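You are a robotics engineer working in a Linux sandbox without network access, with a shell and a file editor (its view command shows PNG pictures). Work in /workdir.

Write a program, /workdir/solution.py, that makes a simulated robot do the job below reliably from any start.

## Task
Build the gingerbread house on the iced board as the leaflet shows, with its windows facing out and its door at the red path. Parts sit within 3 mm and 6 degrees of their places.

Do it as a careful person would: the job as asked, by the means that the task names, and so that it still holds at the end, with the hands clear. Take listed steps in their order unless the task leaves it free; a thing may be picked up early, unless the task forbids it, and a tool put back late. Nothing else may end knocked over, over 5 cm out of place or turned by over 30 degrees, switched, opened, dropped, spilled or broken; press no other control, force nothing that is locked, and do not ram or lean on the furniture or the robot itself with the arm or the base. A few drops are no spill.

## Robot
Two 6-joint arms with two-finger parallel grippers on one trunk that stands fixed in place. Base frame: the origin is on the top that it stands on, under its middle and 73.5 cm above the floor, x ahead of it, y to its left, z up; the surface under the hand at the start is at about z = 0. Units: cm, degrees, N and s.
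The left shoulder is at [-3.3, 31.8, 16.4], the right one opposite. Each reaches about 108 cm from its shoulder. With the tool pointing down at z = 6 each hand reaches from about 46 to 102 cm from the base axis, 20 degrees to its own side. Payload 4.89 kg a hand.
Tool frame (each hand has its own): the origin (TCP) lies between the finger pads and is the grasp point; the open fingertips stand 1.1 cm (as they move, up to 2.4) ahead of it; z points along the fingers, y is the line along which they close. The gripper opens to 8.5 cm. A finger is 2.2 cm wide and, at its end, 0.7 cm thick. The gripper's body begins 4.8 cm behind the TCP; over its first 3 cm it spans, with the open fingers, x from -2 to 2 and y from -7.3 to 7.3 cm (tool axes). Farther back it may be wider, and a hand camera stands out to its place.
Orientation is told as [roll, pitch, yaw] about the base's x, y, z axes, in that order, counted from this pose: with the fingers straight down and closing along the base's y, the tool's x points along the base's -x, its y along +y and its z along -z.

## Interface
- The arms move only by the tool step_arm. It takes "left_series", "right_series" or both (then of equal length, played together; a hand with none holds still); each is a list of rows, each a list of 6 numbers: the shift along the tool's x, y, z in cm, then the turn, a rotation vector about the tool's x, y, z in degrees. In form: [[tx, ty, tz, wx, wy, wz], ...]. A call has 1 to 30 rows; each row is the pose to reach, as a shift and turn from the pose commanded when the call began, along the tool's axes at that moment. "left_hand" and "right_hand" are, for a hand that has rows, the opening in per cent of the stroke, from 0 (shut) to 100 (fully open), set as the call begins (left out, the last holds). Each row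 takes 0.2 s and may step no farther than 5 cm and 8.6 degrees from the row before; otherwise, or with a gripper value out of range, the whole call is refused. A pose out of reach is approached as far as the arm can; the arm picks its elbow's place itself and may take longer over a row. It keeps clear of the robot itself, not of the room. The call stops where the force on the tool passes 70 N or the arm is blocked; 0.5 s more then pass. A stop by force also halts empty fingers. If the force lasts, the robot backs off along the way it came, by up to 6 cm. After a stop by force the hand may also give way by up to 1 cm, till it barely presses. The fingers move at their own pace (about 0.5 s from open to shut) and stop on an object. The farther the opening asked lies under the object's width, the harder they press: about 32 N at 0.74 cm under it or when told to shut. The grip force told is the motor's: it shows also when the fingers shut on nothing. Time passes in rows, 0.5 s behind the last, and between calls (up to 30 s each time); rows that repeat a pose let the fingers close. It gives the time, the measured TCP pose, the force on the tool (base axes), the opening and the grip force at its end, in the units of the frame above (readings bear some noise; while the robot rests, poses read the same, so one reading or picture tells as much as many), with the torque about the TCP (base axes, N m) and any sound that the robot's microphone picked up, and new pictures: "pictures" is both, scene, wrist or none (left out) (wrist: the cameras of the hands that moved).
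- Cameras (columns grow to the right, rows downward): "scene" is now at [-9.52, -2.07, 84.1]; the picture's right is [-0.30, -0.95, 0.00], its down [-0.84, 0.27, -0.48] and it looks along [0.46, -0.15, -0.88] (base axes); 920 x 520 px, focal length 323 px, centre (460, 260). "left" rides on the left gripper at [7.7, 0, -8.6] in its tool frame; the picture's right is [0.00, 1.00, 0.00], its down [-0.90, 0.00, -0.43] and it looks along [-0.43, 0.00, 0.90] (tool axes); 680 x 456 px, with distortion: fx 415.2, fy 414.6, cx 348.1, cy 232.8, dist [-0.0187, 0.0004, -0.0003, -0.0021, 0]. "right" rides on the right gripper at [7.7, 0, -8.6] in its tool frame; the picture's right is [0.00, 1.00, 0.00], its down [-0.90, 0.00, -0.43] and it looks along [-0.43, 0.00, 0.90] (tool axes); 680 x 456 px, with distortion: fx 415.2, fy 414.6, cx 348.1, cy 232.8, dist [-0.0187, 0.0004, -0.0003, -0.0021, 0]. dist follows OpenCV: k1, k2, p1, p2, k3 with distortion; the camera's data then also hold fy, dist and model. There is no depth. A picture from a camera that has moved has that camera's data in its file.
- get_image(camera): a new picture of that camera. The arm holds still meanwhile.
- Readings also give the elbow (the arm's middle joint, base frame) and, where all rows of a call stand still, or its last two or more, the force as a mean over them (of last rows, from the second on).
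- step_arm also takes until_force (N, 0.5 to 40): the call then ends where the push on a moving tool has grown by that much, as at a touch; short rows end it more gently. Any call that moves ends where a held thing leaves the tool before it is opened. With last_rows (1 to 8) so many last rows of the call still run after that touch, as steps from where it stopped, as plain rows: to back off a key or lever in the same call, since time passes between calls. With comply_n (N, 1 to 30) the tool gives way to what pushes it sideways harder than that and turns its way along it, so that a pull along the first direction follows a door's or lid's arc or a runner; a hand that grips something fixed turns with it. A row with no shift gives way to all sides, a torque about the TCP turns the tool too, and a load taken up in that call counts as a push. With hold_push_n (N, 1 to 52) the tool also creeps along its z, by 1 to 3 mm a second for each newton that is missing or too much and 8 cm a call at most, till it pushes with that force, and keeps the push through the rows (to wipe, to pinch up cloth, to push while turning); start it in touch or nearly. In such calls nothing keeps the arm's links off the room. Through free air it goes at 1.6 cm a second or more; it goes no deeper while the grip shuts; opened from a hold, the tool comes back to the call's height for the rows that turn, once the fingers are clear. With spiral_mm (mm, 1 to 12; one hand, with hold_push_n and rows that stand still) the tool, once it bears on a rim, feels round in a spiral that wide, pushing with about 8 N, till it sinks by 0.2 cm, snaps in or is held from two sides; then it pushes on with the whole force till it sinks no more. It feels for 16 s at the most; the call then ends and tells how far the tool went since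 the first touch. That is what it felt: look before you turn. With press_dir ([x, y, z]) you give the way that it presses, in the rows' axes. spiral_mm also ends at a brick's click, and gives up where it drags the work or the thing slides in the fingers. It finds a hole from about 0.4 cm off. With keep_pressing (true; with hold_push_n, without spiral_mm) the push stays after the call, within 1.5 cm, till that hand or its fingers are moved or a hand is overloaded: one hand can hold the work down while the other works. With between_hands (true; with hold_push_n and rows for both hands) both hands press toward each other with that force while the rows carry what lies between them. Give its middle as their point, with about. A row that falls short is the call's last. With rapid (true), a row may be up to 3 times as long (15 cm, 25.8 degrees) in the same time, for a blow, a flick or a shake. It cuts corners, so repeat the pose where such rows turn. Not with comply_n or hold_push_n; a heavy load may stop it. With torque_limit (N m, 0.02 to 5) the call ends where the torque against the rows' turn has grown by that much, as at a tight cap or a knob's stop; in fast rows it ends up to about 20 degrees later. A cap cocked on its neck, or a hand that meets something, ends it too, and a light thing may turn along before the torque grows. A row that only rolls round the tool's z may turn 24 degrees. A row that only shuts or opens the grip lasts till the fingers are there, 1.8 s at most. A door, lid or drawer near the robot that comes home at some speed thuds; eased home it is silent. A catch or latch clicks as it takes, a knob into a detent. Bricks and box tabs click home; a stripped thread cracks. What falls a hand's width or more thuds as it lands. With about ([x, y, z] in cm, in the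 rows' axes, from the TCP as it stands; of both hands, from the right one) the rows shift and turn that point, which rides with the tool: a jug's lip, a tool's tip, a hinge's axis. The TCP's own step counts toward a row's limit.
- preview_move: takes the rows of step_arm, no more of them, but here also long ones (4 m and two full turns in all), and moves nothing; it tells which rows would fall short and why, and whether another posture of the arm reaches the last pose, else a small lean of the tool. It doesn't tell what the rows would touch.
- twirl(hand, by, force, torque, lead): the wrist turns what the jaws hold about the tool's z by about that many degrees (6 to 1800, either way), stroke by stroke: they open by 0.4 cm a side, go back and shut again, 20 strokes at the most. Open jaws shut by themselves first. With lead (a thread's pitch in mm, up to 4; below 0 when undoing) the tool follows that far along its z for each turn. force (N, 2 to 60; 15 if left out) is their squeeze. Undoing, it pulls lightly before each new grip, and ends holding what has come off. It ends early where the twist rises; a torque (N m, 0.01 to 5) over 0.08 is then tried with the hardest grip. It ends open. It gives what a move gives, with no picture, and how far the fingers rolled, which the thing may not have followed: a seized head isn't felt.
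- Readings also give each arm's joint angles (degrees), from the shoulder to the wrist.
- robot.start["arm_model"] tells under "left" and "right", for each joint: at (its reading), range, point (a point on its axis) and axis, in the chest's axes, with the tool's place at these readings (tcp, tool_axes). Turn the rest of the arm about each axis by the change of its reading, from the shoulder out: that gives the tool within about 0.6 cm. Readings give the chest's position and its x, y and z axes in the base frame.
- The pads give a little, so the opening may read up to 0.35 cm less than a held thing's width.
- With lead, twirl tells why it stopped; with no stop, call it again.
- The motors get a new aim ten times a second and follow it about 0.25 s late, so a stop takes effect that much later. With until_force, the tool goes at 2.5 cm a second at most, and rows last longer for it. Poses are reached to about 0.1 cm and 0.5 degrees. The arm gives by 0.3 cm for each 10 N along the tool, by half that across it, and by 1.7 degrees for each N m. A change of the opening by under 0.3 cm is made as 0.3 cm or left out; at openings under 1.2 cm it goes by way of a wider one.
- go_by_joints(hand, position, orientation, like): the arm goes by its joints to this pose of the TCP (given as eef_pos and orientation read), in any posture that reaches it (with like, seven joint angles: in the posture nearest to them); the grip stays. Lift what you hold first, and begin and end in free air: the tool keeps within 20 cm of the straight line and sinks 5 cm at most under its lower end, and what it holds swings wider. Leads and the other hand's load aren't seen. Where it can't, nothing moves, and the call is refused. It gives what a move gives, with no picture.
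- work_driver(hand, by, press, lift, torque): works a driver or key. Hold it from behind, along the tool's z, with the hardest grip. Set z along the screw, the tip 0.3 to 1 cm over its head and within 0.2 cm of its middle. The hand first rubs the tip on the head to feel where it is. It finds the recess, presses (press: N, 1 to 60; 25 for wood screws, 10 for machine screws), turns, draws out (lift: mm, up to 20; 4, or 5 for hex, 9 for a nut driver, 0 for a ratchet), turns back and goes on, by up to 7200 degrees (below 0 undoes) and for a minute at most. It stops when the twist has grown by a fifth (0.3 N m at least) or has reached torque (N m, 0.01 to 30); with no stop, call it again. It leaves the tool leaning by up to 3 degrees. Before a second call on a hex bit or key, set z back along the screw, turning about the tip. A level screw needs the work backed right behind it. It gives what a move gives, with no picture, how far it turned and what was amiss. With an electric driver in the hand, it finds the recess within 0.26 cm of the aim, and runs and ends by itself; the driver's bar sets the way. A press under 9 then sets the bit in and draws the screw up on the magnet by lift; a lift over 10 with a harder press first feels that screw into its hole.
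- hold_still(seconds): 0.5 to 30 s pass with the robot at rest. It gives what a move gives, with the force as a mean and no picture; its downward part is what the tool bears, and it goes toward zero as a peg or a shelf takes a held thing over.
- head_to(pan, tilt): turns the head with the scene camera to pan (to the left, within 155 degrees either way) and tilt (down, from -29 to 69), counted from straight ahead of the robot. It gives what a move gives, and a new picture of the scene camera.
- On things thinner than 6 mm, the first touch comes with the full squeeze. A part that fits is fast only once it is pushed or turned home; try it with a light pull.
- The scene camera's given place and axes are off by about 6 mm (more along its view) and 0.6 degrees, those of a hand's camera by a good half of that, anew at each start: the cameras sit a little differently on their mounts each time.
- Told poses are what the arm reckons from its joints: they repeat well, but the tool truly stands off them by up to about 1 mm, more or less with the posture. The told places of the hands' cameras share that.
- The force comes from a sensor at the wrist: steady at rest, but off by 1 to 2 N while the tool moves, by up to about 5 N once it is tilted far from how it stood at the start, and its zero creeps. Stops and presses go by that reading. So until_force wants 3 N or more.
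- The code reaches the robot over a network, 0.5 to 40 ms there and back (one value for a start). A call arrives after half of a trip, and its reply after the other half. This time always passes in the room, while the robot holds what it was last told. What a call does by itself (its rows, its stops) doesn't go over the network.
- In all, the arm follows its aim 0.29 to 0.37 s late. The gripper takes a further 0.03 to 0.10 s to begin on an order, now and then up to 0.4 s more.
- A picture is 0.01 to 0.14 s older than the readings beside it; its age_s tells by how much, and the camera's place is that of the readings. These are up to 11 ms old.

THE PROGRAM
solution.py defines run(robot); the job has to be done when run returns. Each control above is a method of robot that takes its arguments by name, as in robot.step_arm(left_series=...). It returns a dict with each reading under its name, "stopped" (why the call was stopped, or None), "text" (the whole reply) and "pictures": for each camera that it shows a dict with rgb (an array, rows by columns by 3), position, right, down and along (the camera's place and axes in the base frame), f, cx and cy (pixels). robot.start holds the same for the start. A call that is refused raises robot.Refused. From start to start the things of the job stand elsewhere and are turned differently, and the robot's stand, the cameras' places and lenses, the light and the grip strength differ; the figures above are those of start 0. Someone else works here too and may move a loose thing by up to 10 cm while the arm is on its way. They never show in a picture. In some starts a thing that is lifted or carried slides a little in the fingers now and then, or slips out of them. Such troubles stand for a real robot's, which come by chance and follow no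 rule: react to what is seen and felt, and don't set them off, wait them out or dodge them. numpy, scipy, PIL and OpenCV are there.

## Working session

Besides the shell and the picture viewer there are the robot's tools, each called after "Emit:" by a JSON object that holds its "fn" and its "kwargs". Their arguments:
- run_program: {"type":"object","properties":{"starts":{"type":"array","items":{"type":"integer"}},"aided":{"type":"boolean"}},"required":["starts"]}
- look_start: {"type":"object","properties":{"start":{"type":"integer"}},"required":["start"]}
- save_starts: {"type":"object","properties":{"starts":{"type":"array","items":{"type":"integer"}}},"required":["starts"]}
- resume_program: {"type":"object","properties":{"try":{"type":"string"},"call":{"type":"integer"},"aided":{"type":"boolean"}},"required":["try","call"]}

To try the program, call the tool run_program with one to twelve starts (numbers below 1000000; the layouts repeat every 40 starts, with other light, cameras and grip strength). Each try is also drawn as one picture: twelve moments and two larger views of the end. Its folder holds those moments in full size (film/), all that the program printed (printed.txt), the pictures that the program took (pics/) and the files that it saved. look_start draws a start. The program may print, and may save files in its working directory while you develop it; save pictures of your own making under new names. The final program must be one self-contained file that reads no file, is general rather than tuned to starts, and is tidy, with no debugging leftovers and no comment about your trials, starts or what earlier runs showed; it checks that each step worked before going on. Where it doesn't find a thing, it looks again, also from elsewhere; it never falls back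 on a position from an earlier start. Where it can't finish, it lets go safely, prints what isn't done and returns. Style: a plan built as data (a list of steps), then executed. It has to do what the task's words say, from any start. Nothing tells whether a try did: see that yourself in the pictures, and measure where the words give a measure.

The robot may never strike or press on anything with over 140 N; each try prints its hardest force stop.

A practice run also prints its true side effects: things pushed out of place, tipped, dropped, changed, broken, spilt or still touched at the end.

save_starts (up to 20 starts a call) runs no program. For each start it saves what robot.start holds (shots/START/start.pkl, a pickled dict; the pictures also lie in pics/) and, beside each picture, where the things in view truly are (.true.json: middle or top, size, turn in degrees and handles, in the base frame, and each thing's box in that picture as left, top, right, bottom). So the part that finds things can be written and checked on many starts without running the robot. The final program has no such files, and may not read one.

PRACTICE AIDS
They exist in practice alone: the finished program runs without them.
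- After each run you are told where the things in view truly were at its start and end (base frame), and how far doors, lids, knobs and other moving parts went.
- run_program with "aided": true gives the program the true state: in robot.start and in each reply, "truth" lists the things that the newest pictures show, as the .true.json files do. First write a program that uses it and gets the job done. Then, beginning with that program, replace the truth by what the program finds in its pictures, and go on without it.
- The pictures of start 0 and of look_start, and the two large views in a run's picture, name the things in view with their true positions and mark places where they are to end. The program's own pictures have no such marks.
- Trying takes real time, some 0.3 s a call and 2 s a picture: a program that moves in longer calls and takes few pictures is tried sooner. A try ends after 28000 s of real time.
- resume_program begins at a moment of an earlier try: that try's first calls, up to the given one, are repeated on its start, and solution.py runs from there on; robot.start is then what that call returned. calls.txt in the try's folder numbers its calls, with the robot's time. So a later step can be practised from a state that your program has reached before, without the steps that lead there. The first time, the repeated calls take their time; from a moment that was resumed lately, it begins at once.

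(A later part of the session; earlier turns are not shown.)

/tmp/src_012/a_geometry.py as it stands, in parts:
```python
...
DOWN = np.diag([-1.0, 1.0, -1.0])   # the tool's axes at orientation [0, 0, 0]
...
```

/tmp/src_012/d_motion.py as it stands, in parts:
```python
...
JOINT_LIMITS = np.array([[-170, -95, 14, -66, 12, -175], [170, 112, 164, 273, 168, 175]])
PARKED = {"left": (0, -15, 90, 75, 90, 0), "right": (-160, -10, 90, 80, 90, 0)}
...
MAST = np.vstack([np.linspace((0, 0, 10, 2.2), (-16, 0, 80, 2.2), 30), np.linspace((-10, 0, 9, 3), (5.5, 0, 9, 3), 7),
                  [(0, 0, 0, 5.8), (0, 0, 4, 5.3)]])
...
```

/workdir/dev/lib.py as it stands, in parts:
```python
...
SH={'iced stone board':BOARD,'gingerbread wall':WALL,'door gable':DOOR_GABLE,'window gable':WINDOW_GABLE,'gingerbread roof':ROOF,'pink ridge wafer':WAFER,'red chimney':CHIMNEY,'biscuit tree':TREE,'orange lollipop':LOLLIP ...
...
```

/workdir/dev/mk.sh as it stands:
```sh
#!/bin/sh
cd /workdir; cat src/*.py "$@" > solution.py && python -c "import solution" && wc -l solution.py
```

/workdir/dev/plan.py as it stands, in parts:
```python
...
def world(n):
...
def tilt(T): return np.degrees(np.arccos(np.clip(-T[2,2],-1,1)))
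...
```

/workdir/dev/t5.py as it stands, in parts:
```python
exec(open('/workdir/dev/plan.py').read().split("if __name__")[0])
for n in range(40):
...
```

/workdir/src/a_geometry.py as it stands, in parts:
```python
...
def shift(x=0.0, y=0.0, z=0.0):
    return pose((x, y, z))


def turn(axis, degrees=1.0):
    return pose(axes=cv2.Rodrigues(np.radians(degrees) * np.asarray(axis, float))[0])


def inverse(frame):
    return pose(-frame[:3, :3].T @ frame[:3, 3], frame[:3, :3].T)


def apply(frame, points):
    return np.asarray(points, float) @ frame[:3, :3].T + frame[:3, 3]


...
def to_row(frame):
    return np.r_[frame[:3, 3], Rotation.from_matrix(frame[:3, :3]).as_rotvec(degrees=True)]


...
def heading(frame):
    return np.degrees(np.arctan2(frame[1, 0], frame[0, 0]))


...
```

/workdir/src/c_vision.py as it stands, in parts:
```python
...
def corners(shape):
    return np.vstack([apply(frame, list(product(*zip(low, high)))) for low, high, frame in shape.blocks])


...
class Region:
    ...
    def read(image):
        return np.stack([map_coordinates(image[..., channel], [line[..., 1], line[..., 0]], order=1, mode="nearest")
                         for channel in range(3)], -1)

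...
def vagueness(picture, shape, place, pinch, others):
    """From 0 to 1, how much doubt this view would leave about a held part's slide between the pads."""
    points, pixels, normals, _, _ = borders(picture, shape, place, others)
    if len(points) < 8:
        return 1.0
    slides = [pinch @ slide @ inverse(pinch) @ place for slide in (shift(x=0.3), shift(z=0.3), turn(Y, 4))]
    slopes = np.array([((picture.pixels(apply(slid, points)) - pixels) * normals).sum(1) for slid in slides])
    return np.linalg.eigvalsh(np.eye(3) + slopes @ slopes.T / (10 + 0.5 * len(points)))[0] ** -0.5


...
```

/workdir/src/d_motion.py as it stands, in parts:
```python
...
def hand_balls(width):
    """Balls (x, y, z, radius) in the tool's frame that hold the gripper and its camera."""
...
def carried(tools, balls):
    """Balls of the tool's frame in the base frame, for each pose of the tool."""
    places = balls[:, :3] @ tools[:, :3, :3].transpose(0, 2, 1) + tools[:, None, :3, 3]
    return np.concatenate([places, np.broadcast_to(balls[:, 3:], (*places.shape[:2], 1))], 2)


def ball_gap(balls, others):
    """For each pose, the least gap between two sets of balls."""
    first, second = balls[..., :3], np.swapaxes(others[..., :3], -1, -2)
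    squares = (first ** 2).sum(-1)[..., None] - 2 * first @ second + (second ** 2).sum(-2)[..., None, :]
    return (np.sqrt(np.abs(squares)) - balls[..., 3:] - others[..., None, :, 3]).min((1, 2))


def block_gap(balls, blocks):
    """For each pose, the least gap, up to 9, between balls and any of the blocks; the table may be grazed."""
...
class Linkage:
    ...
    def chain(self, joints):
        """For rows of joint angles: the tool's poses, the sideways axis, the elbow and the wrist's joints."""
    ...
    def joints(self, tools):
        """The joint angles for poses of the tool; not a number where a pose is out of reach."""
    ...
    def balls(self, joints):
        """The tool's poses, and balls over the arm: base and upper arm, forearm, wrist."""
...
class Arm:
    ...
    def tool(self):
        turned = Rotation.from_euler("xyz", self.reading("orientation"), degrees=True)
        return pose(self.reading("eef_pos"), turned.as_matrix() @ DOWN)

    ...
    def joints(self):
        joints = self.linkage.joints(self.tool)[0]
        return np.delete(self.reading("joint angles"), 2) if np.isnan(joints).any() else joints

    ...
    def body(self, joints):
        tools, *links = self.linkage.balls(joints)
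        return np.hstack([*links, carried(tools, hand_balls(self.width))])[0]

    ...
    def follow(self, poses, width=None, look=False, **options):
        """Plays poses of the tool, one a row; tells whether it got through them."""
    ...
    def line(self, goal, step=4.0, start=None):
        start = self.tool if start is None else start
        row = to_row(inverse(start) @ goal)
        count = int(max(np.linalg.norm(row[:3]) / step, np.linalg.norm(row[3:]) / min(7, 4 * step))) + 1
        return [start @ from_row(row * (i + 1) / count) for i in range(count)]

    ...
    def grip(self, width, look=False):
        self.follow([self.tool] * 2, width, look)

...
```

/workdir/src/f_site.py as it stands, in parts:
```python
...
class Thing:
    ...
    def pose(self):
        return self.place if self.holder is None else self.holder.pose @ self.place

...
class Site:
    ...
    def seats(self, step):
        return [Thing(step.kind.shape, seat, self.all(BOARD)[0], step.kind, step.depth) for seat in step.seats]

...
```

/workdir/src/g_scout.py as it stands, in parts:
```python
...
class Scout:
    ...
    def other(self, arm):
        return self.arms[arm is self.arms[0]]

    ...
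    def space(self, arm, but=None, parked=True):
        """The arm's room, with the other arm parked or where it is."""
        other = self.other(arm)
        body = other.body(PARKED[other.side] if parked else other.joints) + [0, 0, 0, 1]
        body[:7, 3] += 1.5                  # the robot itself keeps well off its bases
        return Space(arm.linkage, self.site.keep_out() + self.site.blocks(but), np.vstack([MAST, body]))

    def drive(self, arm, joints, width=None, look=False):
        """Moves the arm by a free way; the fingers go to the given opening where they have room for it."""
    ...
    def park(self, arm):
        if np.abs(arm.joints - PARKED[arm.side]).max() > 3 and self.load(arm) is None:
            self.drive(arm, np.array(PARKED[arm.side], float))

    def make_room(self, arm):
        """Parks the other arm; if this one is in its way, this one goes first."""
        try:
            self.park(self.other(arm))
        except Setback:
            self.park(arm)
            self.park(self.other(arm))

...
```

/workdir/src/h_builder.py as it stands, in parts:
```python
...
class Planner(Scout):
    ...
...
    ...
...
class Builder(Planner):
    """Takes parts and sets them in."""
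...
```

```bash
        self.drive(arm, arm.linkage.joints(tool)[0], width, look=True)
        return arm.picture()

'''+s[b:]
a=s.index('    def look_at('); b=s.index('    def confirm(')
s=s[:a]+'''    def look_at(self, thing, distance, tilts=(0, -20, 20)):
        """A picture of the thing from the handiest place that shows it, else None."""
        return next(iter(self.look_round(thing, apply(thing.pose, thing.shape.spot), distance, tilts, 1)), None)

    def look_round(self, thing, spot, distance, tilts, count):
        """Pictures of a spot, from directions that differ as much as the room allows."""
        options, chosen = [], []
        for farther in (1, 1.3, 1.7):
            options += [(effort + 4 * farther, arm, tool) for arm in self.arms if self.load(arm) is None
                        for effort, tool in self.views(arm, [spot], farther * distance, tilts)
                        if self.sees(arm, tool, spot[None] + 2 * Z, thing)[0]]
            if len(options) >= 4 * count - 3:
                break
        sides = [unit((tool @ arm.mount)[:3, 3] - spot) for _, arm, tool in options]
        for _ in range(min(count, len(options))):
            chosen.append(max(set(range(len(options))) - set(chosen), key=lambda index: min(
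                [8 * np.linalg.norm(sides[index] - sides[old]) for old in chosen], default=0) - options[index][0]))
        chosen.sort(key=lambda index: options[index][1] is not options[chosen[0]][1] if chosen else 0)
        return [self.travel(*options[index][1:], STROKE) for index in chosen]

'''+s[b:]
s=s.replace('''        chosen.sort(key=lambda index: options[index][1] is not options[chosen[0]][1] if chosen else 0)
        return [self.travel(*options[index][1:], STROKE) for index in chosen]
''','''        return [self.travel(*options[index][1:], STROKE)
                for index in sorted(chosen, key=lambda index: options[index][1] is not options[chosen[0]][1])]
''')
open(f,'w').write(s)
sub(f,'''        """Looks from farther off for a thing that is not where it was; failing that it counts as missing."""
        picture = self.look_at(thing, 34)
        if picture is None or not self.site.refind(picture, thing):
            if not self.site.on(thing):
                self.site.things.remove(thing)
            raise Setback("something is not where it was")
''','''        """Looks from farther off for a thing that is not where it was."""
        picture = self.look_at(thing, 34)
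        if picture is None or not self.site.refind(picture, thing):
            thing.lost = thing.kind is not None
            raise Setback("something is not where it was")

    def retrieve(self, part):
        """Finds a part that has fallen or gone: by looking round its last place, then round anything unexplained."""
        for spot in chain([part.middle], self.leads(part)):
            part.put(pose(spot - part.middle) @ part.pose)
            pictures = self.look_round(part, np.r_[spot[:2], np.clip(spot[2] - 2, 1, 8)], 30, (5, -15, -30), 4)
            place, mark = self.site.seek(pictures, part) if pictures else (None, 0)
            if mark > 0.3:
                return self.note(part, place, pictures)
        raise Setback(f"did not find the {part.kind.name}")

    def leads(self, part):
        """Spots of the kit's area where pictures show the part's colours and nothing known explains them."""
        tried = []
        for picture in self.scout(self.site.area(), 6):
            spots = picture.on_level(Surprise(picture, self.site.scene(), self.site.area()).patches(part.shape), 1.5)
            spots = spots[::len(spots) // 500 + 1]
            for old in tried:
                spots = spots[np.linalg.norm(spots - old, axis=1) > 7]
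            crowd = (np.linalg.norm(spots[:, None] - spots, axis=2) < 3).sum(1)
            if crowd.max(initial=0) > 20:
                tried.append(spots[crowd.argmax()])
                yield tried[-1]

    def note(self, part, place, pictures):
        """Takes down where a part is seen: in its seat, in a rack, lying as it came, or askew."""
        part.go(Thing(part.shape, place, askew=True))
        part.pictures = pictures
        spots = [(spot, step) for step in self.site.undone() if step.kind is part.kind for spot in self.site.seats(step)]
        for spot, step in spots + [(spot, None) for spot in self.site.slots(part)]:
            if (part.offset(spot.pose) < TOLERANCE).all():
                part.go(spot)
                part.step = step
                return
            if (part.offset(spot.pose) < (spot.depth + 0.8, 16)).all():
                part.depth = spot.depth
        if part.shape is LOLLIPOP and not part.depth:
            part.place = levelled(place)
''')
sub(f,'''        arm.calibrated = True
''','''        arm.calibrated = True
        for thing in self.site.on(None):
            for picture in thing.pictures if thing.shape is not pictured.shape else ():
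                if picture.arm is arm:
                    picture.camera = picture.tool @ arm.mount
                    self.site.refind(picture, thing)
''')
s=open(f).read(); a=s.index('    def calibrate('); b=s.index('        arm.calibrated = True')
s=s[:a]+s[a:b].replace('thing','pictured')+s[b:]
s=s.replace('''            for picture in thing.pictures if thing.shape is not pictured.shape else ():
                if picture.arm is arm:
''','''            for picture in thing.pictures:
                if picture.arm is arm and thing is not pictured:
''').replace('pictured','model')
s=s.replace('''                self.calibrate(arm)
''','''                self.calibrate(arm)
        for part in self.site.things:
            if part.lost:
                self.retrieve(part)
''')
open(f,'w').write(s)
sub('/workdir/src/d_motion.py','''        picture.tool, picture.camera, picture.cover = tool, tool @ self.mount, [(finger_solids(self.width), tool)]
''','''        picture.arm, picture.tool, picture.camera = self, tool, tool @ self.mount
        picture.cover = [(finger_solids(self.width), tool)]
''')
sub('/workdir/src/f_site.py','''    def slots(self, part):''','''    def undone(self):
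        return [step for step in PLAN if all(thing.step is not step for thing in self.things)]

    def slots(self, part):''')
sub('/workdir/src/f_site.py','''class Site:''','''def levelled(place):
    """The lollipop looks alike all round its stick: the same pose, with its x axis level."""
    level = unit(np.cross(Z, place[:3, 2]))
    return pose(place[:3, 3], np.c_[level, np.cross(place[:3, 2], level), place[:3, 2]])


class Site:''')
sub('/workdir/src/f_site.py','        thing.place = place\n        return True','        thing.place = levelled(place) if thing.shape is LOLLIPOP else place\n        return True')
sub('/workdir/src/e_plan.py','SLOT_DEPTH = 1.2\n','SLOT_DEPTH = 1.2\nTOLERANCE = (0.24, 4.5)             # how far off a part may look, and still count as in its place\n')
E
cat > src/h_builder.py <<'E'


# ------------------------------------------------------------------ planning

BACK_OFF = 7.5                      # from a grasp to where the hand looks at it
HOVER = 3.0                         # from a seat's mouth to where the part waits over it


@dataclass
class Move:
    """One way to carry a part to a new place."""
    cost: float
    part: Thing
    arm: Arm
    grasp: Grasp
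    goal: Thing


class Planner(Scout):
    """Chooses the arm, the grasp and the place for each move."""

    def __init__(self, robot):
        super().__init__(robot)
        self.failures = Counter()       # of each (arm, grasp)

    def options(self, part, spot, grasps):
        """The cost of each (arm, grasp) that can take the part from this spot or leave it there."""
        found = {}
        for arm in self.arms:
            space = self.space(arm, part)
            for grip, group in groupby(grasps, lambda grasp: grasp.grip) if arm.calibrated or not spot.depth else ():
                group = list(group)
                tools = spot.pose @ np.array([grasp.place for grasp in group])
                gaps, home = np.full(len(tools), 9.0), arm.linkage.joints(tools)
                stations = [(tools @ shift(z=-back), grip.opening) for back in np.linspace(0, BACK_OFF, 4)]
                stations += [(pose(out * spot.way_out) @ tools, grip.width) for out in np.linspace(0, spot.depth + HOVER, 4)]
                for poses, width in stations:
                    good = gaps > 0
                    if good.any():
                        joints = arm.linkage.joints(poses)
                        gaps[good] = np.minimum(gaps[good], space.gap(joints[good], width))
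                        gaps[~(np.abs(joints - home).max(1) < 40)] = -1
                costs = 3 * np.maximum(0, 1 - gaps) + np.maximum(0, 45 - home[:, 2]) / 15
                found.update({(arm, grasp): cost + grasp.cost / 2 + self.failures[arm, grasp]
                              for grasp, cost, gap in zip(group, costs, gaps) if gap > 0})
        return found

    def carry(self, part, takes, goal, leaves):
        """The cheapest way for one hand to bring the part to the goal, as a list of one move; empty if there is none."""
        moves = []
        for arm, grasp in takes.keys() & leaves.keys():
            first, last = arm.linkage.joints([part.pose @ grasp.place, goal.pose @ grasp.place])
            effort = self.effort(arm, first) + np.abs(last - first).max() / 200
            moves.append(Move(takes[arm, grasp] + leaves[arm, grasp] + effort, part, arm, grasp, goal))
        return sorted(moves, key=lambda move: move.cost)[:1]

    def relay(self, part, takes, goal, leaves):
        """Two moves by which one hand lifts the part and the other takes it over; empty if there are none."""
        def hand(grasp):
            stations = np.array([grasp.place @ shift(z=-back) for back in (0, 2.5, 5)])
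            return carried(stations, hand_balls(grasp.grip.opening)).reshape(1, -1, 4)

        pairs = sorted(((takes[first] + leaves[second], first, second) for first, second in product(takes, leaves)
                        if first[0] is not second[0]), key=lambda pair: pair[0])
        gaps = [ball_gap(hand(first[1]), hand(second[1]))[0] for _, first, second in pairs[:1500]]
        pairs = sorted(((cost + 2 * max(0, 2.5 - gap), first, second) for (cost, first, second), gap in zip(pairs, gaps)
                        if gap > 1), key=lambda pair: pair[0])
        for cost, first, second in pairs[:40:2]:
            place = self.meeting(part, first, second)
            if place is not None:
                return [Move(cost, part, *first, part.at(place)), Move(0, part, *second, goal)]
        return []

    def meeting(self, part, *hands):
        """A low pose of the part, over a clear spot, in which both of these (arm, grasp) can hold it; else None."""
        lean = Rotation.align_vectors([-Z], [sum(grasp.place[:3, 2] for _, grasp in hands) + 1e-3])[0].as_matrix()
        frame = pose(axes=lean) @ pose(-corners(part.shape).mean(0))
        spots = np.array(list(product(range(14, 50, 8), range(-36, 24, 8), (8, 13, 19, 26))))
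        places = np.array([pose(spot) @ turn(Z, yaw) @ frame for spot, yaw in product(spots, range(0, 360, 30))])
        gaps = block_gap(carried(places, load_balls(part.shape, np.eye(4))), self.space(hands[0][0], part).blocks) - 1
        for (arm, grasp), back in product(hands, (0, BACK_OFF)):
            places, gaps = places[gaps > 1], gaps[gaps > 1]
            joints = arm.linkage.joints(places @ grasp.place @ shift(z=-back))
            gaps = np.minimum(gaps, self.space(arm, part).gap(joints, grasp.grip.opening))
        places, gaps = places[gaps > 1], gaps[gaps > 1]
        for index in np.argsort(places[:, 2, 3] - 2 * np.minimum(gaps, 3)):
            first, second = (arm.body(arm.linkage.joints(places[index] @ grasp.place))[None] for arm, grasp in hands)
            links = first.shape[1] - len(hand_balls(0))
            if min(ball_gap(first[:, :links], second), ball_gap(second[:, :links], first))[0] > 3.5:
                return places[index]
        return None

    def stops(self, part):
        """Where the part could be set down on its way: in a rack, or on a clear spot of the table near the board."""
        if part.kind.rest is None:
            return self.site.slots(part)
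        spots = Region(self.site.bench, (-8, -36), (52, 10)).grid(3)
        points = np.c_[spots, np.zeros(len(spots))][:, None]
        reach = np.linalg.norm(corners(part.shape), axis=1).max()
        blocks = [(low - 9 * Z, high + 9 * Z, frame) for low, high, frame in self.space(self.arms[0], part).blocks]
        robot = np.vstack([self.space(arm).rest for arm in self.arms])
        spots = spots[(block_gap(points + [0, 0, 8, 0], blocks) > reach + 1.5) & (ball_gap(points, robot) > reach + 6)
                      & (spots[:, 0] > 12)]
        order = np.argsort(np.linalg.norm(spots - (part.middle + self.board.middle) / 2, axis=1))
        return [part.at(pose(spot) @ turn(Z, yaw) @ part.kind.rest) for spot in spots[order][:45:3] for yaw in range(0, 360, 45)]

    def choose(self, step):
        """The moves that bring a part into this step's seat, or else to a stop from which that can be done."""
        kind = step.kind
        parts = [part for part in self.site.all(kind.shape) if part.step is None]
        parts = [part for part in parts if part.askew] or parts
        takes = [(part, self.options(part, part, kind.grasps + kind.rescues)) for part in parts]
        ends = {part: [(seat, self.options(part, seat, kind.grasps)) for seat in self.site.seats(step)] for part in parts}
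        for way in (self.carry, self.relay):
            plans = [way(part, first, *end) for part, first in takes for end in ends[part]]
            if any(plans):
                return min(filter(None, plans), key=lambda moves: moves[0].cost)
            for part, first in takes:
                onward = set().union(*(leaves for _, leaves in ends[part]))
                for stop in self.stops(part) if first else ():
                    last = self.options(part, stop, kind.grasps + kind.rescues * (not stop.depth))
                    moves = way(part, first, stop, last) if onward & last.keys() else []
                    if moves:
                        return moves
        raise Setback(f"found no way to reach the {kind.name}")

    def lookouts(self, arm, part, goal):
        """Poses from which the free hand's camera shows how the held part sits in the fingers, the best first."""
        watcher, tool = self.other(arm), goal @ inverse(part.place)
        stations = arm.linkage.joints([arm.tool, tool, tool @ shift(z=-BACK_OFF)])
        space = self.space(watcher)
        space.rest = np.vstack([MAST, *map(arm.body, stations)])
        others, pinch, options = self.site.scene(part) + arm.cover(), arm.tool @ shift(z=PINCH), []
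        for distance in (22, 30, 40):
            for effort, view in self.views(watcher, [part.middle - Z], distance, (-15, -30, -45), space):
                doubt = vagueness(watcher.view_from(view), part.shape, part.pose, pinch, others)
                options += [(doubt + 0.02 * effort, view)] * int(doubt < 0.85)
        return [view for _, view in sorted(options, key=lambda option: option[0])]


# ------------------------------------------------------------------ building

NUDGES = [(0, 0), (0, 0), (0.12, 0), (-0.12, 0), (0, 0.12), (0, -0.12), (0.25, 0), (-0.25, 0), (0, 0.25), (0, -0.25)]
TOUCH = 3.5                         # the force that counts as a touch


class Builder(Planner):
    """Takes parts and sets them in."""

    def sight(self, picture, part):
        """Brings the part's pose up to date; tells whether the picture shows it."""
        if isinstance(part.holder, Arm):
            picture.cover = picture.cover + part.holder.cover()
            self.gauge(part.holder, part, [picture])
        elif part.askew:
            part.pictures = part.pictures[-4:] + [picture]
            place, _ = self.site.measure(part.pictures, part, (0.2, 0.2, 0.2, 2, 2, 2), (0.3, 0.8))
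            part.put(place)
            part.lost = self.site.measure([picture], part, (0.1, 0.1, 0.1, 1, 1, 1), (0.25,))[1] < 0.25
            return not part.lost
        elif part.holder is not None:
            if not self.site.refind(picture, part.holder):
                self.relocate(part.holder)
                return False
            place, share = self.site.measure([picture], part, (0.15, 0.05, 0.02, 0.4, 0.1, 0.4), (0.25,))
            if share > 0.42:
                part.put(place)
        elif not self.site.refind(picture, part):
            self.relocate(part)
            return False
        return True

    def close_in(self, arm, part, grasp):
        """Brings the open fingers round the part, looking again at each stage; False if it has moved."""
        picture = self.travel(arm, part.pose @ grasp.place @ shift(z=-BACK_OFF), grasp.grip.opening)
        for back, leeway, pace in ((3.6, 1.5, 1.0), (0, 0.3, 0.3), (0, 0.4, 0.2)):
            before, last = part.pose, pace < 0.3
            if not self.sight(picture, part) or (part.offset(before) > (leeway, 12)).any():
                return False
            if not arm.follow(arm.line(part.pose @ grasp.place @ shift(z=-back), pace), look=not last, until_force=4):
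                arm.back_off(5)
                part.lost = part.askew
                raise Setback(f"the hand touched something on its way to the {part.kind.name}")
            picture = None if last else arm.picture()
        return True

    def take(self, arm, part, grasp):
        """Grips the part and lifts it, or takes it over from the other hand; False if it has moved."""
        grip, giver = grasp.grip, part.holder
        if not self.close_in(arm, part, grasp):
            return False
        for squeeze in grip.squeezes:
            arm.grip(max(grip.width + 0.4, 1.3))
            arm.grip(grip.width - squeeze)
            if arm.reading("finger_force") >= grip.hold:
                break
        else:
            self.let_go(arm, grip)
            part.lost = not isinstance(giver, Arm)
            raise Setback(f"the fingers found no hold on the {part.kind.name}")
        off = to_row(inverse(arm.tool) @ part.pose @ grasp.place) * grip.play
        lift = (part.depth + HOVER) * part.way_out
        home, before = copy(part), part.grasp
        part.go(part.at(from_row(off) @ inverse(grasp.place), arm))
        part.grasp = grasp
        if isinstance(giver, Arm):
            self.let_go(giver, before.grip)
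        else:
            part.home = home
            arm.follow(arm.line(pose(lift) @ arm.tool, 0.6))
        self.check_hold(arm, part)
        return True

    def check_hold(self, arm, part):
        if not arm.holds(part.grasp.grip):
            raise Setback(f"the {part.kind.name} slipped out of the fingers")

    def gauge(self, arm, part, pictures, least=0.0):
        """Follows any slide of the held part in the fingers that the pictures show to be larger than the least."""
        grip, pinch = part.grasp.grip, arm.tool @ shift(z=PINCH)
        doubt = np.maximum(grip.play * [0.3, 0, 0.4, 3, 5, 3], 0.06)
        row, share = fit_held(part.shape, pictures, part.pose, pinch, doubt, 0.045 / grip.width, self.site.scene(part))
        change = pinch @ from_row(row * grip.play) @ inverse(pinch)
        points = apply(part.pose, corners(part.shape))
        if share > 0.45 and np.linalg.norm(apply(change, points) - points, axis=1).max() > least:
            part.put(change @ part.pose)

    def post_watcher(self, arm, part, goal):
        """Brings the free hand to where it sees the held part; gives that arm, or None if it cannot."""
        watcher = self.other(arm)
        for view in self.lookouts(arm, part, goal)[:9:2]:
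            try:
                self.drive(watcher, watcher.linkage.joints(view)[0], STROKE, look=True)
                return watcher
            except Setback as setback:
                print(f"To watch the {part.kind.name}: {setback}.")
        return None

    def pictures(self, arm, watcher, holder):
        """What the working hand's camera shows, and the watching one's, whose place is set right by the holder."""
        if watcher is None:
            return [arm.picture()]
        picture = watcher.picture()
        picture.cover = picture.cover + arm.cover()
        seen, share = self.site.measure([picture], holder, (0.15, 0.15, 0.12, 0.15, 0.15, 0.3), (0.3,))
        if share > 0.42:
            picture.camera = holder.pose @ inverse(seen) @ picture.camera
        return [picture, arm.picture()]

    def let_go(self, arm, grip):
        """Opens the fingers by stages, so that the part is not jolted, and draws the hand back."""
        for width in (grip.width - 0.2, grip.width + 0.15) if grip is CANDY else ():
            arm.grip(width)
        arm.grip(min(grip.width + 1.4, STROKE))
        arm.back_off(BACK_OFF)

    def lower(self, arm, part, goal, way, heights):
        """Lowers the part through these heights over the goal, up to a touch; gives the height that is left."""
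        if not arm.follow([pose(height * way) @ goal @ inverse(part.place) for height in heights], until_force=TOUCH):
            self.check_hold(arm, part)
            arm.follow([pose(0.12 * way) @ arm.tool] * 2)
        return (part.pose[:3, 3] - goal[:3, 3]) @ way

    def lay_down(self, arm, part, spot):
        self.travel(arm, shift(z=HOVER) @ spot.pose @ inverse(part.place))
        self.check_hold(arm, part)
        self.lower(arm, part, spot.pose, Z, creep(0.0))
        part.go(spot)
        part.lost = spot.askew
        self.let_go(arm, part.grasp.grip)

    def hover(self, arm, part, seat):
        """Brings the part over its seat, and makes sure where that is."""
        for _ in range(3):
            before = seat.pose
            picture = self.travel(arm, before @ shift(z=seat.depth + HOVER) @ inverse(part.place))
            self.check_hold(arm, part)
            if self.site.refind(picture, seat.holder) and apart(before, seat.pose)[0] < 0.6:
                return
        raise Setback(f"the {part.kind.name}'s seat is out of sight")

    def set_in(self, arm, part, seat):
        """Sets the held part into its seat on the board or in a rack, feeling for the way in; gives pictures of it."""
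        self.hover(arm, part, seat)
        goal, grip, top = seat.pose, part.grasp.grip, seat.depth + HOVER
        watcher, height, heights = self.post_watcher(arm, part, goal), top, creep(seat.depth)
        for attempt, nudge in enumerate(NUDGES):
            if watcher or attempt >= 2 or grip is not FACES:        # its own camera sees a plate only edge-on
                self.gauge(arm, part, self.pictures(arm, watcher, seat.holder), 0.2 * (not attempt or not watcher))
            self.check_hold(arm, part)
            aim = goal @ shift(*nudge)
            arm.follow(arm.line(aim @ shift(z=height) @ inverse(part.place), 0.3))
            left = self.lower(arm, part, aim, seat.way_out, heights[heights < height])
            self.check_hold(arm, part)
            if left < 0.2 or attempt >= 2 and left < seat.depth - 0.4:
                break
            height = top if left > seat.depth - 0.2 and (attempt == 0 or grip is CANDY) else min(left + 0.45, top)
            arm.follow(arm.line(aim @ shift(z=height) @ inverse(part.place), 0.3))
        else:
            arm.follow(arm.line(goal @ shift(z=top) @ inverse(part.place), 0.3))
            raise Setback(f"the {part.kind.name} does not go in")
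        part.go(seat)
        self.let_go(arm, grip)
        return self.pictures(arm, watcher, seat.holder)

    def deliver(self, arm, part, goal):
        """Leaves the held part at the goal, and sees whether it sits there."""
        if goal.holder is None:
            return self.lay_down(arm, part, goal)
        pictures = self.set_in(arm, part, goal)
        foot = pose(apply(part.pose, corners(part.shape)[:, 2].min() * Z))
        place, share = self.site.measure(pictures, part, (0.12, 0.12, 0.3, 4, 4, 2), (0.4, 1.0), pivot=foot)
        if share > 0.55 and len(pictures) > 1 and (part.offset(place) < TOLERANCE).all():
            self.note(part, place, pictures)
        else:
            self.mislay(part)

    def mislay(self, part):
        part.go(part.at(part.pose))
        part.lost = True

    def clear_hands(self):
        """Puts back what the hands hold; what has slipped out counts as lost."""
        for arm in self.arms:
            part = self.load(arm)
            if part is None:
                continue
            if not arm.holds(part.grasp.grip):
                self.mislay(part)
                arm.follow(arm.line(shift(z=8) @ arm.tool, 1.0))
                continue
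            stops = self.stops(part) if part.kind.rest is not None or part.grasp in part.kind.grasps else []
            stops = [stop for stop in stops if (arm, part.grasp) in self.options(part, stop, [part.grasp])]
            self.deliver(arm, part, min(stops[:24], key=lambda stop: part.offset(stop.pose)[1], default=part.home))

    def perform(self, moves):
        for move in moves:
            self.failures[move.arm, move.grasp] += 1
            taken = self.take(move.arm, move.part, move.grasp)
            if taken and move is moves[-1]:
                self.deliver(move.arm, move.part, move.goal)
            elif taken:
                self.travel(move.arm, move.goal.pose @ inverse(move.part.place))
            self.failures[move.arm, move.grasp] -= 1
            if not taken:
                return

    def do(self, step):
        """Works at one step of the plan till it is seen to be done."""
        for _ in range(10):
            try:
                self.clear_hands()
                self.prepare()
                if step in self.site.undone():
                    self.perform(self.choose(step))
            except Setback as setback:
                print(f"{step.name}: {setback}.")
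            if step not in self.site.undone():
                return
        raise Setback(f"gave up on the {step.name}")

    def withdraw(self):
        """Empties the hands and moves them clear."""
        for action in [self.clear_hands] + [partial(self.make_room, arm) for arm in self.arms]:
            try:
                action()
            except Setback as setback:
                print(f"While withdrawing: {setback}.")


def creep(depth):
    """Heights by which to lower a part into a seat that deep: slowly at the seat's mouth and near its floor."""
    heights = [depth + HOVER]
    while heights[-1] > 0:
        slow = abs(heights[-1] - depth) < 0.45 or heights[-1] < 1.1
        heights.append(max(heights[-1] - (0.07 if slow else 0.2), 0))
    return np.array(heights)


def run(robot):
    builder = Builder(robot)
    try:
        for step in PLAN:
            builder.do(step)
    except Setback as setback:
        print(f"Stopped: {setback}. Not done: {', '.join(step.name for step in builder.site.undone())}.")
    builder.withdraw()
E
cat > dev/plan.py <<'E'
exec(open('/workdir/dev/lib.py').read())
class FakeRobot:
    def __init__(s,n): s.start=pickle.load(open(f'/workdir/shots/{n}/start.pkl','rb'))
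def set_arm(b,arm,q):
    T=arm.linkage.chain(q)[0][0]; b.link.state[arm.side+'_eef_pos']=T[:3,3]; b.link.state[arm.side+'_orientation']=Rotation.from_matrix(T[:3,:3]@DOWN).as_euler('xyz',degrees=True)
def world(n):
    b=Builder(FakeRobot(n)); T=start_truth(n); S=b.site
    extra=json.load(open('/workdir/dev/layouts.json')) if os.path.exists('/workdir/dev/layouts.json') else {}
    T=extra.get(str(n),T)
    w=min([t['centre'] for t in T if t['name']=='gingerbread wall']); S.bench=shift(w[0]+9,w[1])@turn(Z,-90)
    for sh,P in ((PLATE_RACK,S.bench),(TREE_RACK,shift(w[0]+20,w[1]-47)@turn(Z,-90))): S.add(Thing(sh,P))
    for t in T:
        sh=SH.get(t['name']); kind=next((s.kind for s in PLAN if s.kind.shape is sh),None)
        if sh is LOLLIPOP:
            P=turn(Z,t['yaw'])@kind.rest; S.things.append(Thing(sh,shift(*t['centre'][:2])@pose(P[:3,2]*[1.6,1.6,0])@P,None,kind))
        elif sh in(BOARD,LEAFLET,ROOF,WAFER,CHIMNEY): S.things.append(Thing(sh,tpose(t),None,kind))
    if not S.all(LEAFLET): S.things.append(Thing(LEAFLET,S.bench@shift(22,24)))
    for a in b.arms:
        set_arm(b,a,PARKED[a.side]); a.calibrated=True
    return b
def tilt(T): return np.degrees(np.arccos(np.clip(-T[2,2],-1,1)))
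def play(b,st,watch=True):
    out=[]
    for k in range(3):
        try: moves=b.choose(st)
        except Setback as e: out.append('FAIL:'+st.name); break
        for m in moves:
            G=m.grasp.place; o=b.other(m.arm); final=m.goal.holder is b.board
            if m is moves[0]: set_arm(b,o,PARKED[o.side])
            q=m.arm.linkage.joints([m.part.pose@G@shift(z=-7.5),(pose((m.part.depth+HOVER)*m.part.way_out) if m is moves[0] else shift())@m.part.pose@G,(pose((m.goal.depth+HOVER)*m.goal.way_out) if m is moves[-1] else shift())@m.goal.pose@G,m.goal.pose@G@shift(z=-7.5)])
            r='' if b.space(m.arm,None,False).route(m.arm.joints,q[0],m.grasp.grip.opening) else 'NOROUTE1'
            t0=tilt(m.part.pose@G); set_arm(b,o,PARKED[o.side])
            r+='' if b.space(m.arm,m.part).route(q[1],q[2],m.grasp.grip.width,load_balls(m.part.shape,inverse(G))) else 'NOROUTE2'
            set_arm(b,m.arm,q[2]); b.link.state[m.arm.side+'_grip_width']=m.grasp.grip.width; m.part.go(m.part.at(inverse(G),m.arm))
            if final and watch:
                V=b.lookouts(m.arm,m.part,m.goal.pose)
                if not V: r+='!BLIND'
                else: r+=f"[{vagueness(o.view_from(V[0]),m.part.shape,m.part.pose,m.arm.tool@shift(z=PINCH),b.site.scene(m.part)+m.arm.cover()):.2f}]"
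            out.append(f"{'' if final else 'STAGE' if m is moves[-1] else f'RELAY{m.goal.middle.round()}'}{m.arm.side[0]}{m.cost:.1f}/{t0:.0f}{r}")
        set_arm(b,m.arm,q[3]); m.part.go(m.goal); m.part.step=st if final else None
        if final: break
    return out
if __name__=='__main__':
  for n in map(int,sys.argv[1:]):
    b=world(n); out=[]; t0=time.process_time()
    for st in PLAN: out+=play(b,st) if [p for p in b.site.all(st.kind.shape) if p.step is None] else ['-']
    print(n,f'{time.process_time()-t0:.0f}s',' '.join(out),flush=True)
E
export OMP_NUM_THREADS=1; (python dev/plan.py 0 5 9 12 18 & python dev/plan.py 29 31 32 7 8; wait)
```

```text
29 8s l0.7/0[0.32] r3.6/15[0.32] r1.1/0[0.58] r0.4/0[0.56] r1.3/0[0.70] r3.6/30[0.25] - l3.0/15[0.78] r1.1/0!BLIND r0.4/0!BLIND STAGEr1.1/0 r1.0/50!BLIND
0 12s l0.6/0[0.33] l2.4/15[0.35] l1.2/0[0.43] l0.3/0[0.38] l1.5/0[0.27] l1.6/15[0.51] l2.1/0[0.29] l1.3/0!BLIND l0.9/0[0.76] r1.1/0!BLIND STAGEr3.4/30 r1.2/50!BLIND
31 6s r2.1/15[0.34] r3.7/0[0.37] r1.1/0[0.59] r0.4/0[0.56] r1.3/0[0.69] r2.2/15[0.39] FAIL:ridge wafer r1.2/0!BLIND r0.5/0!BLIND r0.4/0!BLIND r1.1/50!BLIND
5 9s l0.7/0[0.31] l2.4/15[0.38] l1.2/0[0.42] l0.3/0[0.39] l0.7/0[0.25] l1.6/15[0.47] l1.9/0[0.34] l2.9/15[0.74] l0.5/0[0.79] l0.8/0[0.79] FAIL:lollipop
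32 11s l0.7/0[0.32] l2.4/15[0.36] l1.2/0[0.43] l0.3/0[0.39] l0.5/0[0.26] l0.9/0[0.63] l2.1/0[0.29] l2.0/0!BLIND l0.4/0[0.79] l0.8/0[0.79] STAGEr4.2/0 r1.1/50[0.84]
9 6s r2.1/15[0.34] r2.5/15[0.57] r1.0/0[0.60] r0.4/0[0.57] r1.1/0[0.69] r2.0/15[0.26] - r1.1/0!BLIND r0.3/0!BLIND r0.4/0!BLIND STAGEr1.9/0 r1.0/50!BLIND
7 8s l0.8/0[0.32] r3.5/15[0.45] r1.0/0[0.60] r0.4/0[0.56] r1.2/0[0.68] r2.1/15[0.32] STAGEr7.7/45 r2.6/0[0.34] r2.4/15[0.82] r0.3/0!BLIND r0.4/0!BLIND -
12 10s l0.6/0[0.31] l2.4/15[0.36] l1.2/0[0.43] l0.4/0[0.40] l0.8/0[0.25] r1.5/0[0.25] FAIL:ridge wafer l1.8/0[0.81] l0.9/0[0.81] r1.1/0!BLIND r4.9/30!BLIND
8 7s l0.7/0[0.32] r3.6/15[0.32] r1.1/0[0.60] r0.4/0[0.56] r1.3/0[0.71] r3.6/30[0.29] l3.4/0[0.27] r2.2/0!BLIND r0.4/0!BLIND r0.4/0!BLIND -
18 12s l0.7/0[0.32] l2.4/15[0.35] l1.2/0[0.43] l0.3/0[0.39] l0.7/0[0.27] l0.7/0[0.64] l2.5/0[0.36] l1.1/0!BLIND l0.5/0[0.77] l0.8/0[0.77] STAGEl1.8/0 r1.8/50[0.77]
```

```bash
cd /workdir; python - <<'E'
def sub(f,a,b,n=1):
    s=open(f).read(); assert s.count(a)>=1,(f,a); open(f,'w').write(s.replace(a,b,n))
sub('src/c_vision.py','''    slides = [pinch @ slide @ inverse(pinch) @ place for slide in (shift(x=0.3), shift(z=0.3), turn(Y, 4))]
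''','''    reach = np.linalg.norm(apply(inverse(pinch) @ place, corners(shape)), axis=1).max()
    slides = [pinch @ slide @ inverse(pinch) @ place for slide in (shift(x=0.3), shift(z=0.3), turn(Y, 20 / reach))]
''')
sub('src/c_vision.py','(10 + 0.5 * len(points))','(4 + 0.15 * len(points))')
sub('src/h_builder.py','doubt < 0.85','doubt < 0.9')
E
cat > dev/why.py <<'E'
exec(open('/workdir/dev/plan.py').read().split("if __name__")[0])
n=int(sys.argv[1]); b=world(n); st=[s for s in PLAN if sys.argv[2] in s.name][0]
for s in PLAN[:PLAN.index(st)]: play(b,s,False)
part=b.site.all(st.kind.shape)[0]; K=st.kind
print({k:np.r_[t.pose[:2,3],heading(t.pose)].round(0).tolist() for k,v in SH.items() for t in b.site.all(v) if t.holder is None})
T=b.options(part,part,K.grasps+K.rescues); print('takes',[(a.side,(K.grasps+K.rescues).index(g),round(c,1)) for (a,g),c in T.items()][:30])
for seat in b.site.seats(st)[:2]: print('leaves',len(b.options(part,seat,K.grasps)))
print('stops',len(b.stops(part)))
for arm in b.arms:
    sp=b.space(arm,part); best=[]
    for g in K.grasps+K.rescues:
        q=arm.linkage.joints(part.pose@g.place)
        if np.isnan(q).any(): continue
        tools,upper,fore,wrist=arm.linkage.balls(q); hand=carried(tools,hand_balls(g.grip.opening)); links=np.hstack([upper[:,10:],fore,wrist])
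        v=np.array([(np.minimum(q-JOINT_LIMITS[0],JOINT_LIMITS[1]-q).min()/3-.7),block_gap(hand,sp.blocks)[0],block_gap(links,sp.blocks)[0]-1,2*(np.hypot(*(wrist[0,7,:2]-arm.linkage.shoulder[:2]))-15.5),ball_gap(np.hstack([upper[:,5:],fore,wrist,hand]),sp.rest)[0]-1.4,ball_gap(np.hstack([wrist,hand]),upper[:,:15])[0]-2.3,ball_gap(hand,fore)[0]-2.3])
        best.append((v.min(),v.round(1),q[0].round(0),tilt(part.pose@g.place)))
    for x in sorted(best,key=lambda x:-x[0])[:3]: print(arm.side,'lim hand links axis rest upper fore',x[1],x[2],round(x[3]))
E
python dev/why.py 31 wafer; python dev/why.py 12 wafer; python dev/why.py 5 lolli
```

```text
{'iced stone board': [36.0, -50.0, -90.0], 'pink ridge wafer': [16.0, -44.0, 180.0], 'red chimney': [14.0, -82.0, 143.0], 'orange lollipop': [6.0, -69.0, -19.0], 'gingerbread leaflet': [56.0, -50.0, -90.0], 'plate rack': [32.0, -28.0, -90.0], 'tree rack': [44.0, -76.0, -90.0]}
takes []
leaves 43
leaves 43
stops 64
left lim hand links axis rest upper fore [ 20.8   2.2  -0.6 110.5  -5.8  29.1   7.2] [ 71.  48.  84. 160.  81. -17.] 30
left lim hand links axis rest upper fore [  3.2   2.2  -0.6 110.5  -5.8  29.1   7.2] [ 71.  48.  84. 160.  81. 163.] 30
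left lim hand links axis rest upper fore [ 19.6   2.2  -6.5 103.   -5.8  28.3   7.6] [ 70.  51.  89. 183.  76. -15.] 45
right lim hand links axis rest upper fore [ 2.3  1.9  8.  26.4 34.2 -1.2  5.8] [-97.   5. 150.  95.  96.  -4.] 60
right lim hand links axis rest upper fore [-0.3  2.2  8.  18.9 26.5 -1.6  5.8] [-99. -14. 156.  97.  96. 174.] 45
right lim hand links axis rest upper fore [-0.6  1.3 -1.1 19.8 12.7 -2.7 -1.1] [ 35.   3. 159. 117. 135. -36.] 60
{'iced stone board': [41.0, -16.0, -86.0], 'pink ridge wafer': [10.0, 1.0, -172.0], 'red chimney': [25.0, -29.0, -104.0], 'orange lollipop': [45.0, -37.0, 128.0], 'gingerbread leaflet': [63.0, -16.0, -90.0], 'plate rack': [38.0, 6.0, -90.0], 'tree rack': [48.0, -40.0, -90.0]}
takes []
leaves 145
leaves 145
stops 88
left lim hand links axis rest upper fore [ 22.3   1.9   8.  101.    0.4  27.5   5.6] [72. 43. 86. 69. 99. -5.] 60
left lim hand links axis rest upper fore [ 0.2  2.2  8.  92.9  0.2 27.   5.7] [ 71.  33.  97.  85.  98. 172.] 45
left lim hand links axis rest upper fore [20.1  2.2  8.  92.9  0.2 27.   5.7] [71. 33. 97. 85. 98. -8.] 45
right lim hand links axis rest upper fore [-0.3  2.2  8.  25.8 -0.6  2.5  8.2] [ 49.   9. 158. 187.  68. -45.] 30
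right lim hand links axis rest upper fore [-0.3  2.2  8.  25.8 -0.6  2.5  8.2] [ 49.   9. 158. 187.  68. 135.] 30
right lim hand links axis rest upper fore [ 5.9  2.1  8.  74.8 -1.1 23.   5.8] [ 72.  19. 116. 122.  96. 155.] 15
{'iced stone board': [35.0, -10.0, -96.0], 'orange lollipop': [54.0, -36.0, -118.0], 'gingerbread leaflet': [58.0, -12.0, -91.0], 'plate rack': [32.0, 12.0, -90.0], 'tree rack': [44.0, -36.0, -90.0]}
takes []
leaves 0
leaves 0
stops 120
left lim hand links axis rest upper fore [ 11.2  -1.8   0.6 137.6   6.7  33.7   2.8] [ 60.  67.  50. 141. 129.  53.] 45
left lim hand links axis rest upper fore [ 11.2  -1.8   0.6 137.6   6.7  33.7   2.8] [  60.   67.   50.  141.  129. -127.] 45
left lim hand links axis rest upper fore [  9.4  -1.8   3.5 141.3   8.5  34.2   4. ] [  57.   65.   44.  126.  115. -125.] 30
right lim hand links axis rest upper fore [10.5 -0.3  8.  71.2 20.8 22.7  9.7] [-34.  28. 117. 100.  46.  35.] 60
right lim hand links axis rest upper fore [11.8 -0.4  8.  68.6 20.1 21.2  9.3] [ -30.   22.  122.  115.   53. -132.] 45
right lim hand links axis rest upper fore [11.8 -0.4  8.  68.6 20.1 21.2  9.3] [-30.  22. 122. 115.  53.  48.] 45
```

```bash
cd /workdir; cat dev/prev.py | head -30; cat > dev/tail_prev.py <<'E'

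import pickle
def run(robot):
    b=Builder(robot); b.site.bench=shift(300,0)
    b.site.keep_out=lambda: []
    for arm in b.arms: arm.follow(arm.line(shift(z=max(0, 42 - arm.tool[2, 3])) @ arm.tool))
    for arm in b.arms: b.park(arm)
    rng=np.random.default_rng(1); out=[]
    for arm in b.arms:
        b.make_room(arm); o=b.other(arm); body=o.body(PARKED[o.side])
        for centre in ((0,0),(6,-42),(6,42)):
            q0=arm.linkage.joints(shift(centre[0]+30,centre[1]*.8,30)@pose(axes=DOWN))[0]
            if np.isnan(q0).any(): continue
            try: b.drive(arm,q0,4.2)
            except Setback as e: print(e); continue
            n=0
            while n<90:
                a=rng.uniform(-1.3,1.3); r=rng.uniform(8,20)
                T=shift(centre[0]+r*np.cos(a),centre[1]+r*np.sin(a),2.7)@turn(Z,rng.uniform(-150,150))@pose(axes=DOWN)@turn(Y,rng.uniform(-60,60))
                q=arm.linkage.joints(T)
                if np.isnan(q).any() or (q<JOINT_LIMITS[0]+2).any() or (q>JOINT_LIMITS[1]).any(): continue
                def terms(q):
                    tools,upper,fore,wrist=arm.linkage.balls(q); hand=carried(tools,hand_balls(4.2)); al=np.hstack([upper[:,5:],fore,wrist])
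                    return np.array([ball_gap(hand,MAST),ball_gap(al,MAST),ball_gap(hand,body[:7]),ball_gap(al,body[:7]),ball_gap(np.hstack([al,hand]),body[7:]),ball_gap(hand,upper[:,:15]),ball_gap(wrist,upper[:,:15]),ball_gap(hand,fore),2*(np.hypot(*(wrist[:,7,:2]-arm.linkage.shoulder[:2]).T)-14)]).T
                t=terms(q)[0]
                if not -2.5<t.min()<4.5: continue
                Q=np.linspace(arm.joints,q[0],12)[1:]; tt=terms(Q)
                if tt[:-1].min()<min(t.min(),4.5)-.01: continue
                rows=[to_row(inverse(arm.tool)@x).tolist() for x in arm.linkage.chain(Q)[0]]
                try: r=robot.preview_move(**{arm.side+'_series':rows})
                except robot.Refused as e: r={'text':'REFUSED '+str(e)}
                out.append((arm.side,centre,t,q[0],r['text'])); n+=1
    pickle.dump(out,open('prev.pkl','wb'))
E
dev/mk.sh dev/tail_prev.py
```

```text
exec(open('/workdir/dev/lib.py').read())
import re
from collections import defaultdict
rows=[]
for f in sorted(glob.glob('runs/*/prev.pkl')):
    for side,oq,poses,text in pickle.load(open(f,'rb')):
        k=Linkage(side); o=Linkage('left' if side=='right' else 'right'); q=k.joints(poses)
        m=re.search(r'\(row (\d+): ([^;]*); short by ([\d.]+)',text); n=int(m[1])-1 if m else len(q); why=m[2] if m else 'ok'
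        if 'joint' in why: continue
        tools,upper,fore,wrist=k.balls(q); hand=carried(tools,hand_balls(8.5)); ot,*ol=o.balls(oq); ob=np.hstack(ol)[0]
        G={'hand-mast':ball_gap(hand,MAST),'wrist-mast':ball_gap(wrist,MAST),'fore-mast':ball_gap(fore,MAST),'upper-mast':ball_gap(upper[:,5:],MAST),'hand-other':ball_gap(hand,ob),'wrist-other':ball_gap(np.hstack([wrist,fore]),ob),
           'hand-base':ball_gap(hand,upper[:,:4]),'hand-sh':ball_gap(hand,upper[:,4:7]),'hand-up':ball_gap(hand,upper[:,7:15]),'wrist-base':ball_gap(wrist,upper[:,:7]),'wrist-up':ball_gap(wrist,upper[:,7:15]),'hand-fore':ball_gap(hand,fore)}
        rows.append((side,why,n,G,q,poses,float(m[3]) if m else 0))
if __name__=='__main__':
  okmin=defaultdict(list); bad=defaultdict(list)
  for side,why,n,G,q,poses,sh in rows:
    for k,g in G.items():
        if n: okmin[k].append(g[:n].min())
    if why!='ok':
        k=min(G,key=lambda k:G[k][n]); bad[(why,k)].append(round(G[k][n],1))
  for k in okmin: print('passed with',k,np.sort(okmin[k])[:8].round(1))
  for k in sorted(bad): print('failed with',k,len(bad[k]),np.sort(bad[k])[::-1][:14])
  for side,why,n,G,q,poses,sh in rows:
    if why!='ok':
        k=min(G,key=lambda k:G[k][n])
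        if G[k][n]>2.0 and k!='hand-sh': print(side,why,n,k,G[k][n].round(1),q[n].round(0),poses[n][:3,3].round(0),sh,{a:round(g[n],1) for a,g in G.items() if g[n]<6})
2068 solution.py
```

Emit:
{"fn": "run_program", "kwargs": {"starts": [31]}}

```text
start 31: the program ran to its end; ended at 51 s after 465 calls; force stops 0; side effects: none; picture: runs/019_start31/film.png
truly, at the start (base frame, cm): iced stone board middle [36.1, -50.3, 1.1], turned -90.0 degrees; gingerbread wall middle [23.5, -28.5, 3.4], turned -90.0 degrees; gingerbread wall middle [29.5, -28.5, 3.4], turned -90.0 degrees; door gable middle [35.5, -28.5, 5.9], turned -90.0 degrees; window gable middle [41.5, -28.5, 6.6], turned -90.0 degrees; gingerbread roof middle [17.2, -63.2, 1.1], turned 44.0 degrees; gingerbread roof middle [32.8, -77.5, 1.1], turned -178.0 degrees; pink ridge wafer middle [16.0, -43.8, 0.8], turned 180.0 degrees; red chimney middle [13.6, -82.0, 1.5], turned 143.0 degrees; biscuit tree middle [43.5, -75.5, 3.7], turned -90.0 degrees; orange lollipop middle [6.2, -67.4, 1.2], turned -19.0 degrees; black round brush middle [38.0, -9.0, 6.9], turned -90.0 degrees; pink round brush middle [38.0, -4.0, 6.9], turned -90.0 degrees; paint set leaflet middle [57.9, 15.0, 13.3], turned -90.0 degrees; red paint pot middle [28.0, -3.5, 1.2], turned -90.0 degrees; blue paint pot middle [20.5, -3.5, 1.2], turned -90.0 degrees
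truly, at the end (base frame, cm): iced stone board middle [36.1, -50.3, 1.1], turned -90.0 degrees; gingerbread wall middle [23.5, -28.5, 3.4], turned -90.0 degrees; gingerbread wall middle [29.5, -28.5, 3.4], turned -90.0 degrees; door gable middle [35.5, -28.5, 5.9], turned -90.0 degrees; window gable middle [41.5, -28.5, 6.6], turned -90.0 degrees; gingerbread roof middle [17.2, -63.2, 1.1], turned 44.0 degrees; gingerbread roof middle [32.8, -77.5, 1.1], turned -178.0 degrees; pink ridge wafer middle [16.0, -43.8, 0.8], turned 180.0 degrees; red chimney middle [13.6, -82.0, 1.5], turned 143.0 degrees; biscuit tree middle [43.5, -75.5, 3.7], turned -90.0 degrees; biscuit tree middle [43.5, -68.7, 3.7], turned -90.0 degrees; orange lollipop middle [6.2, -67.4, 1.2], turned -19.0 degrees; paint set leaflet middle [57.9, 15.0, 13.3], turned -90.0 degrees
the right arm was stopped on its way
```

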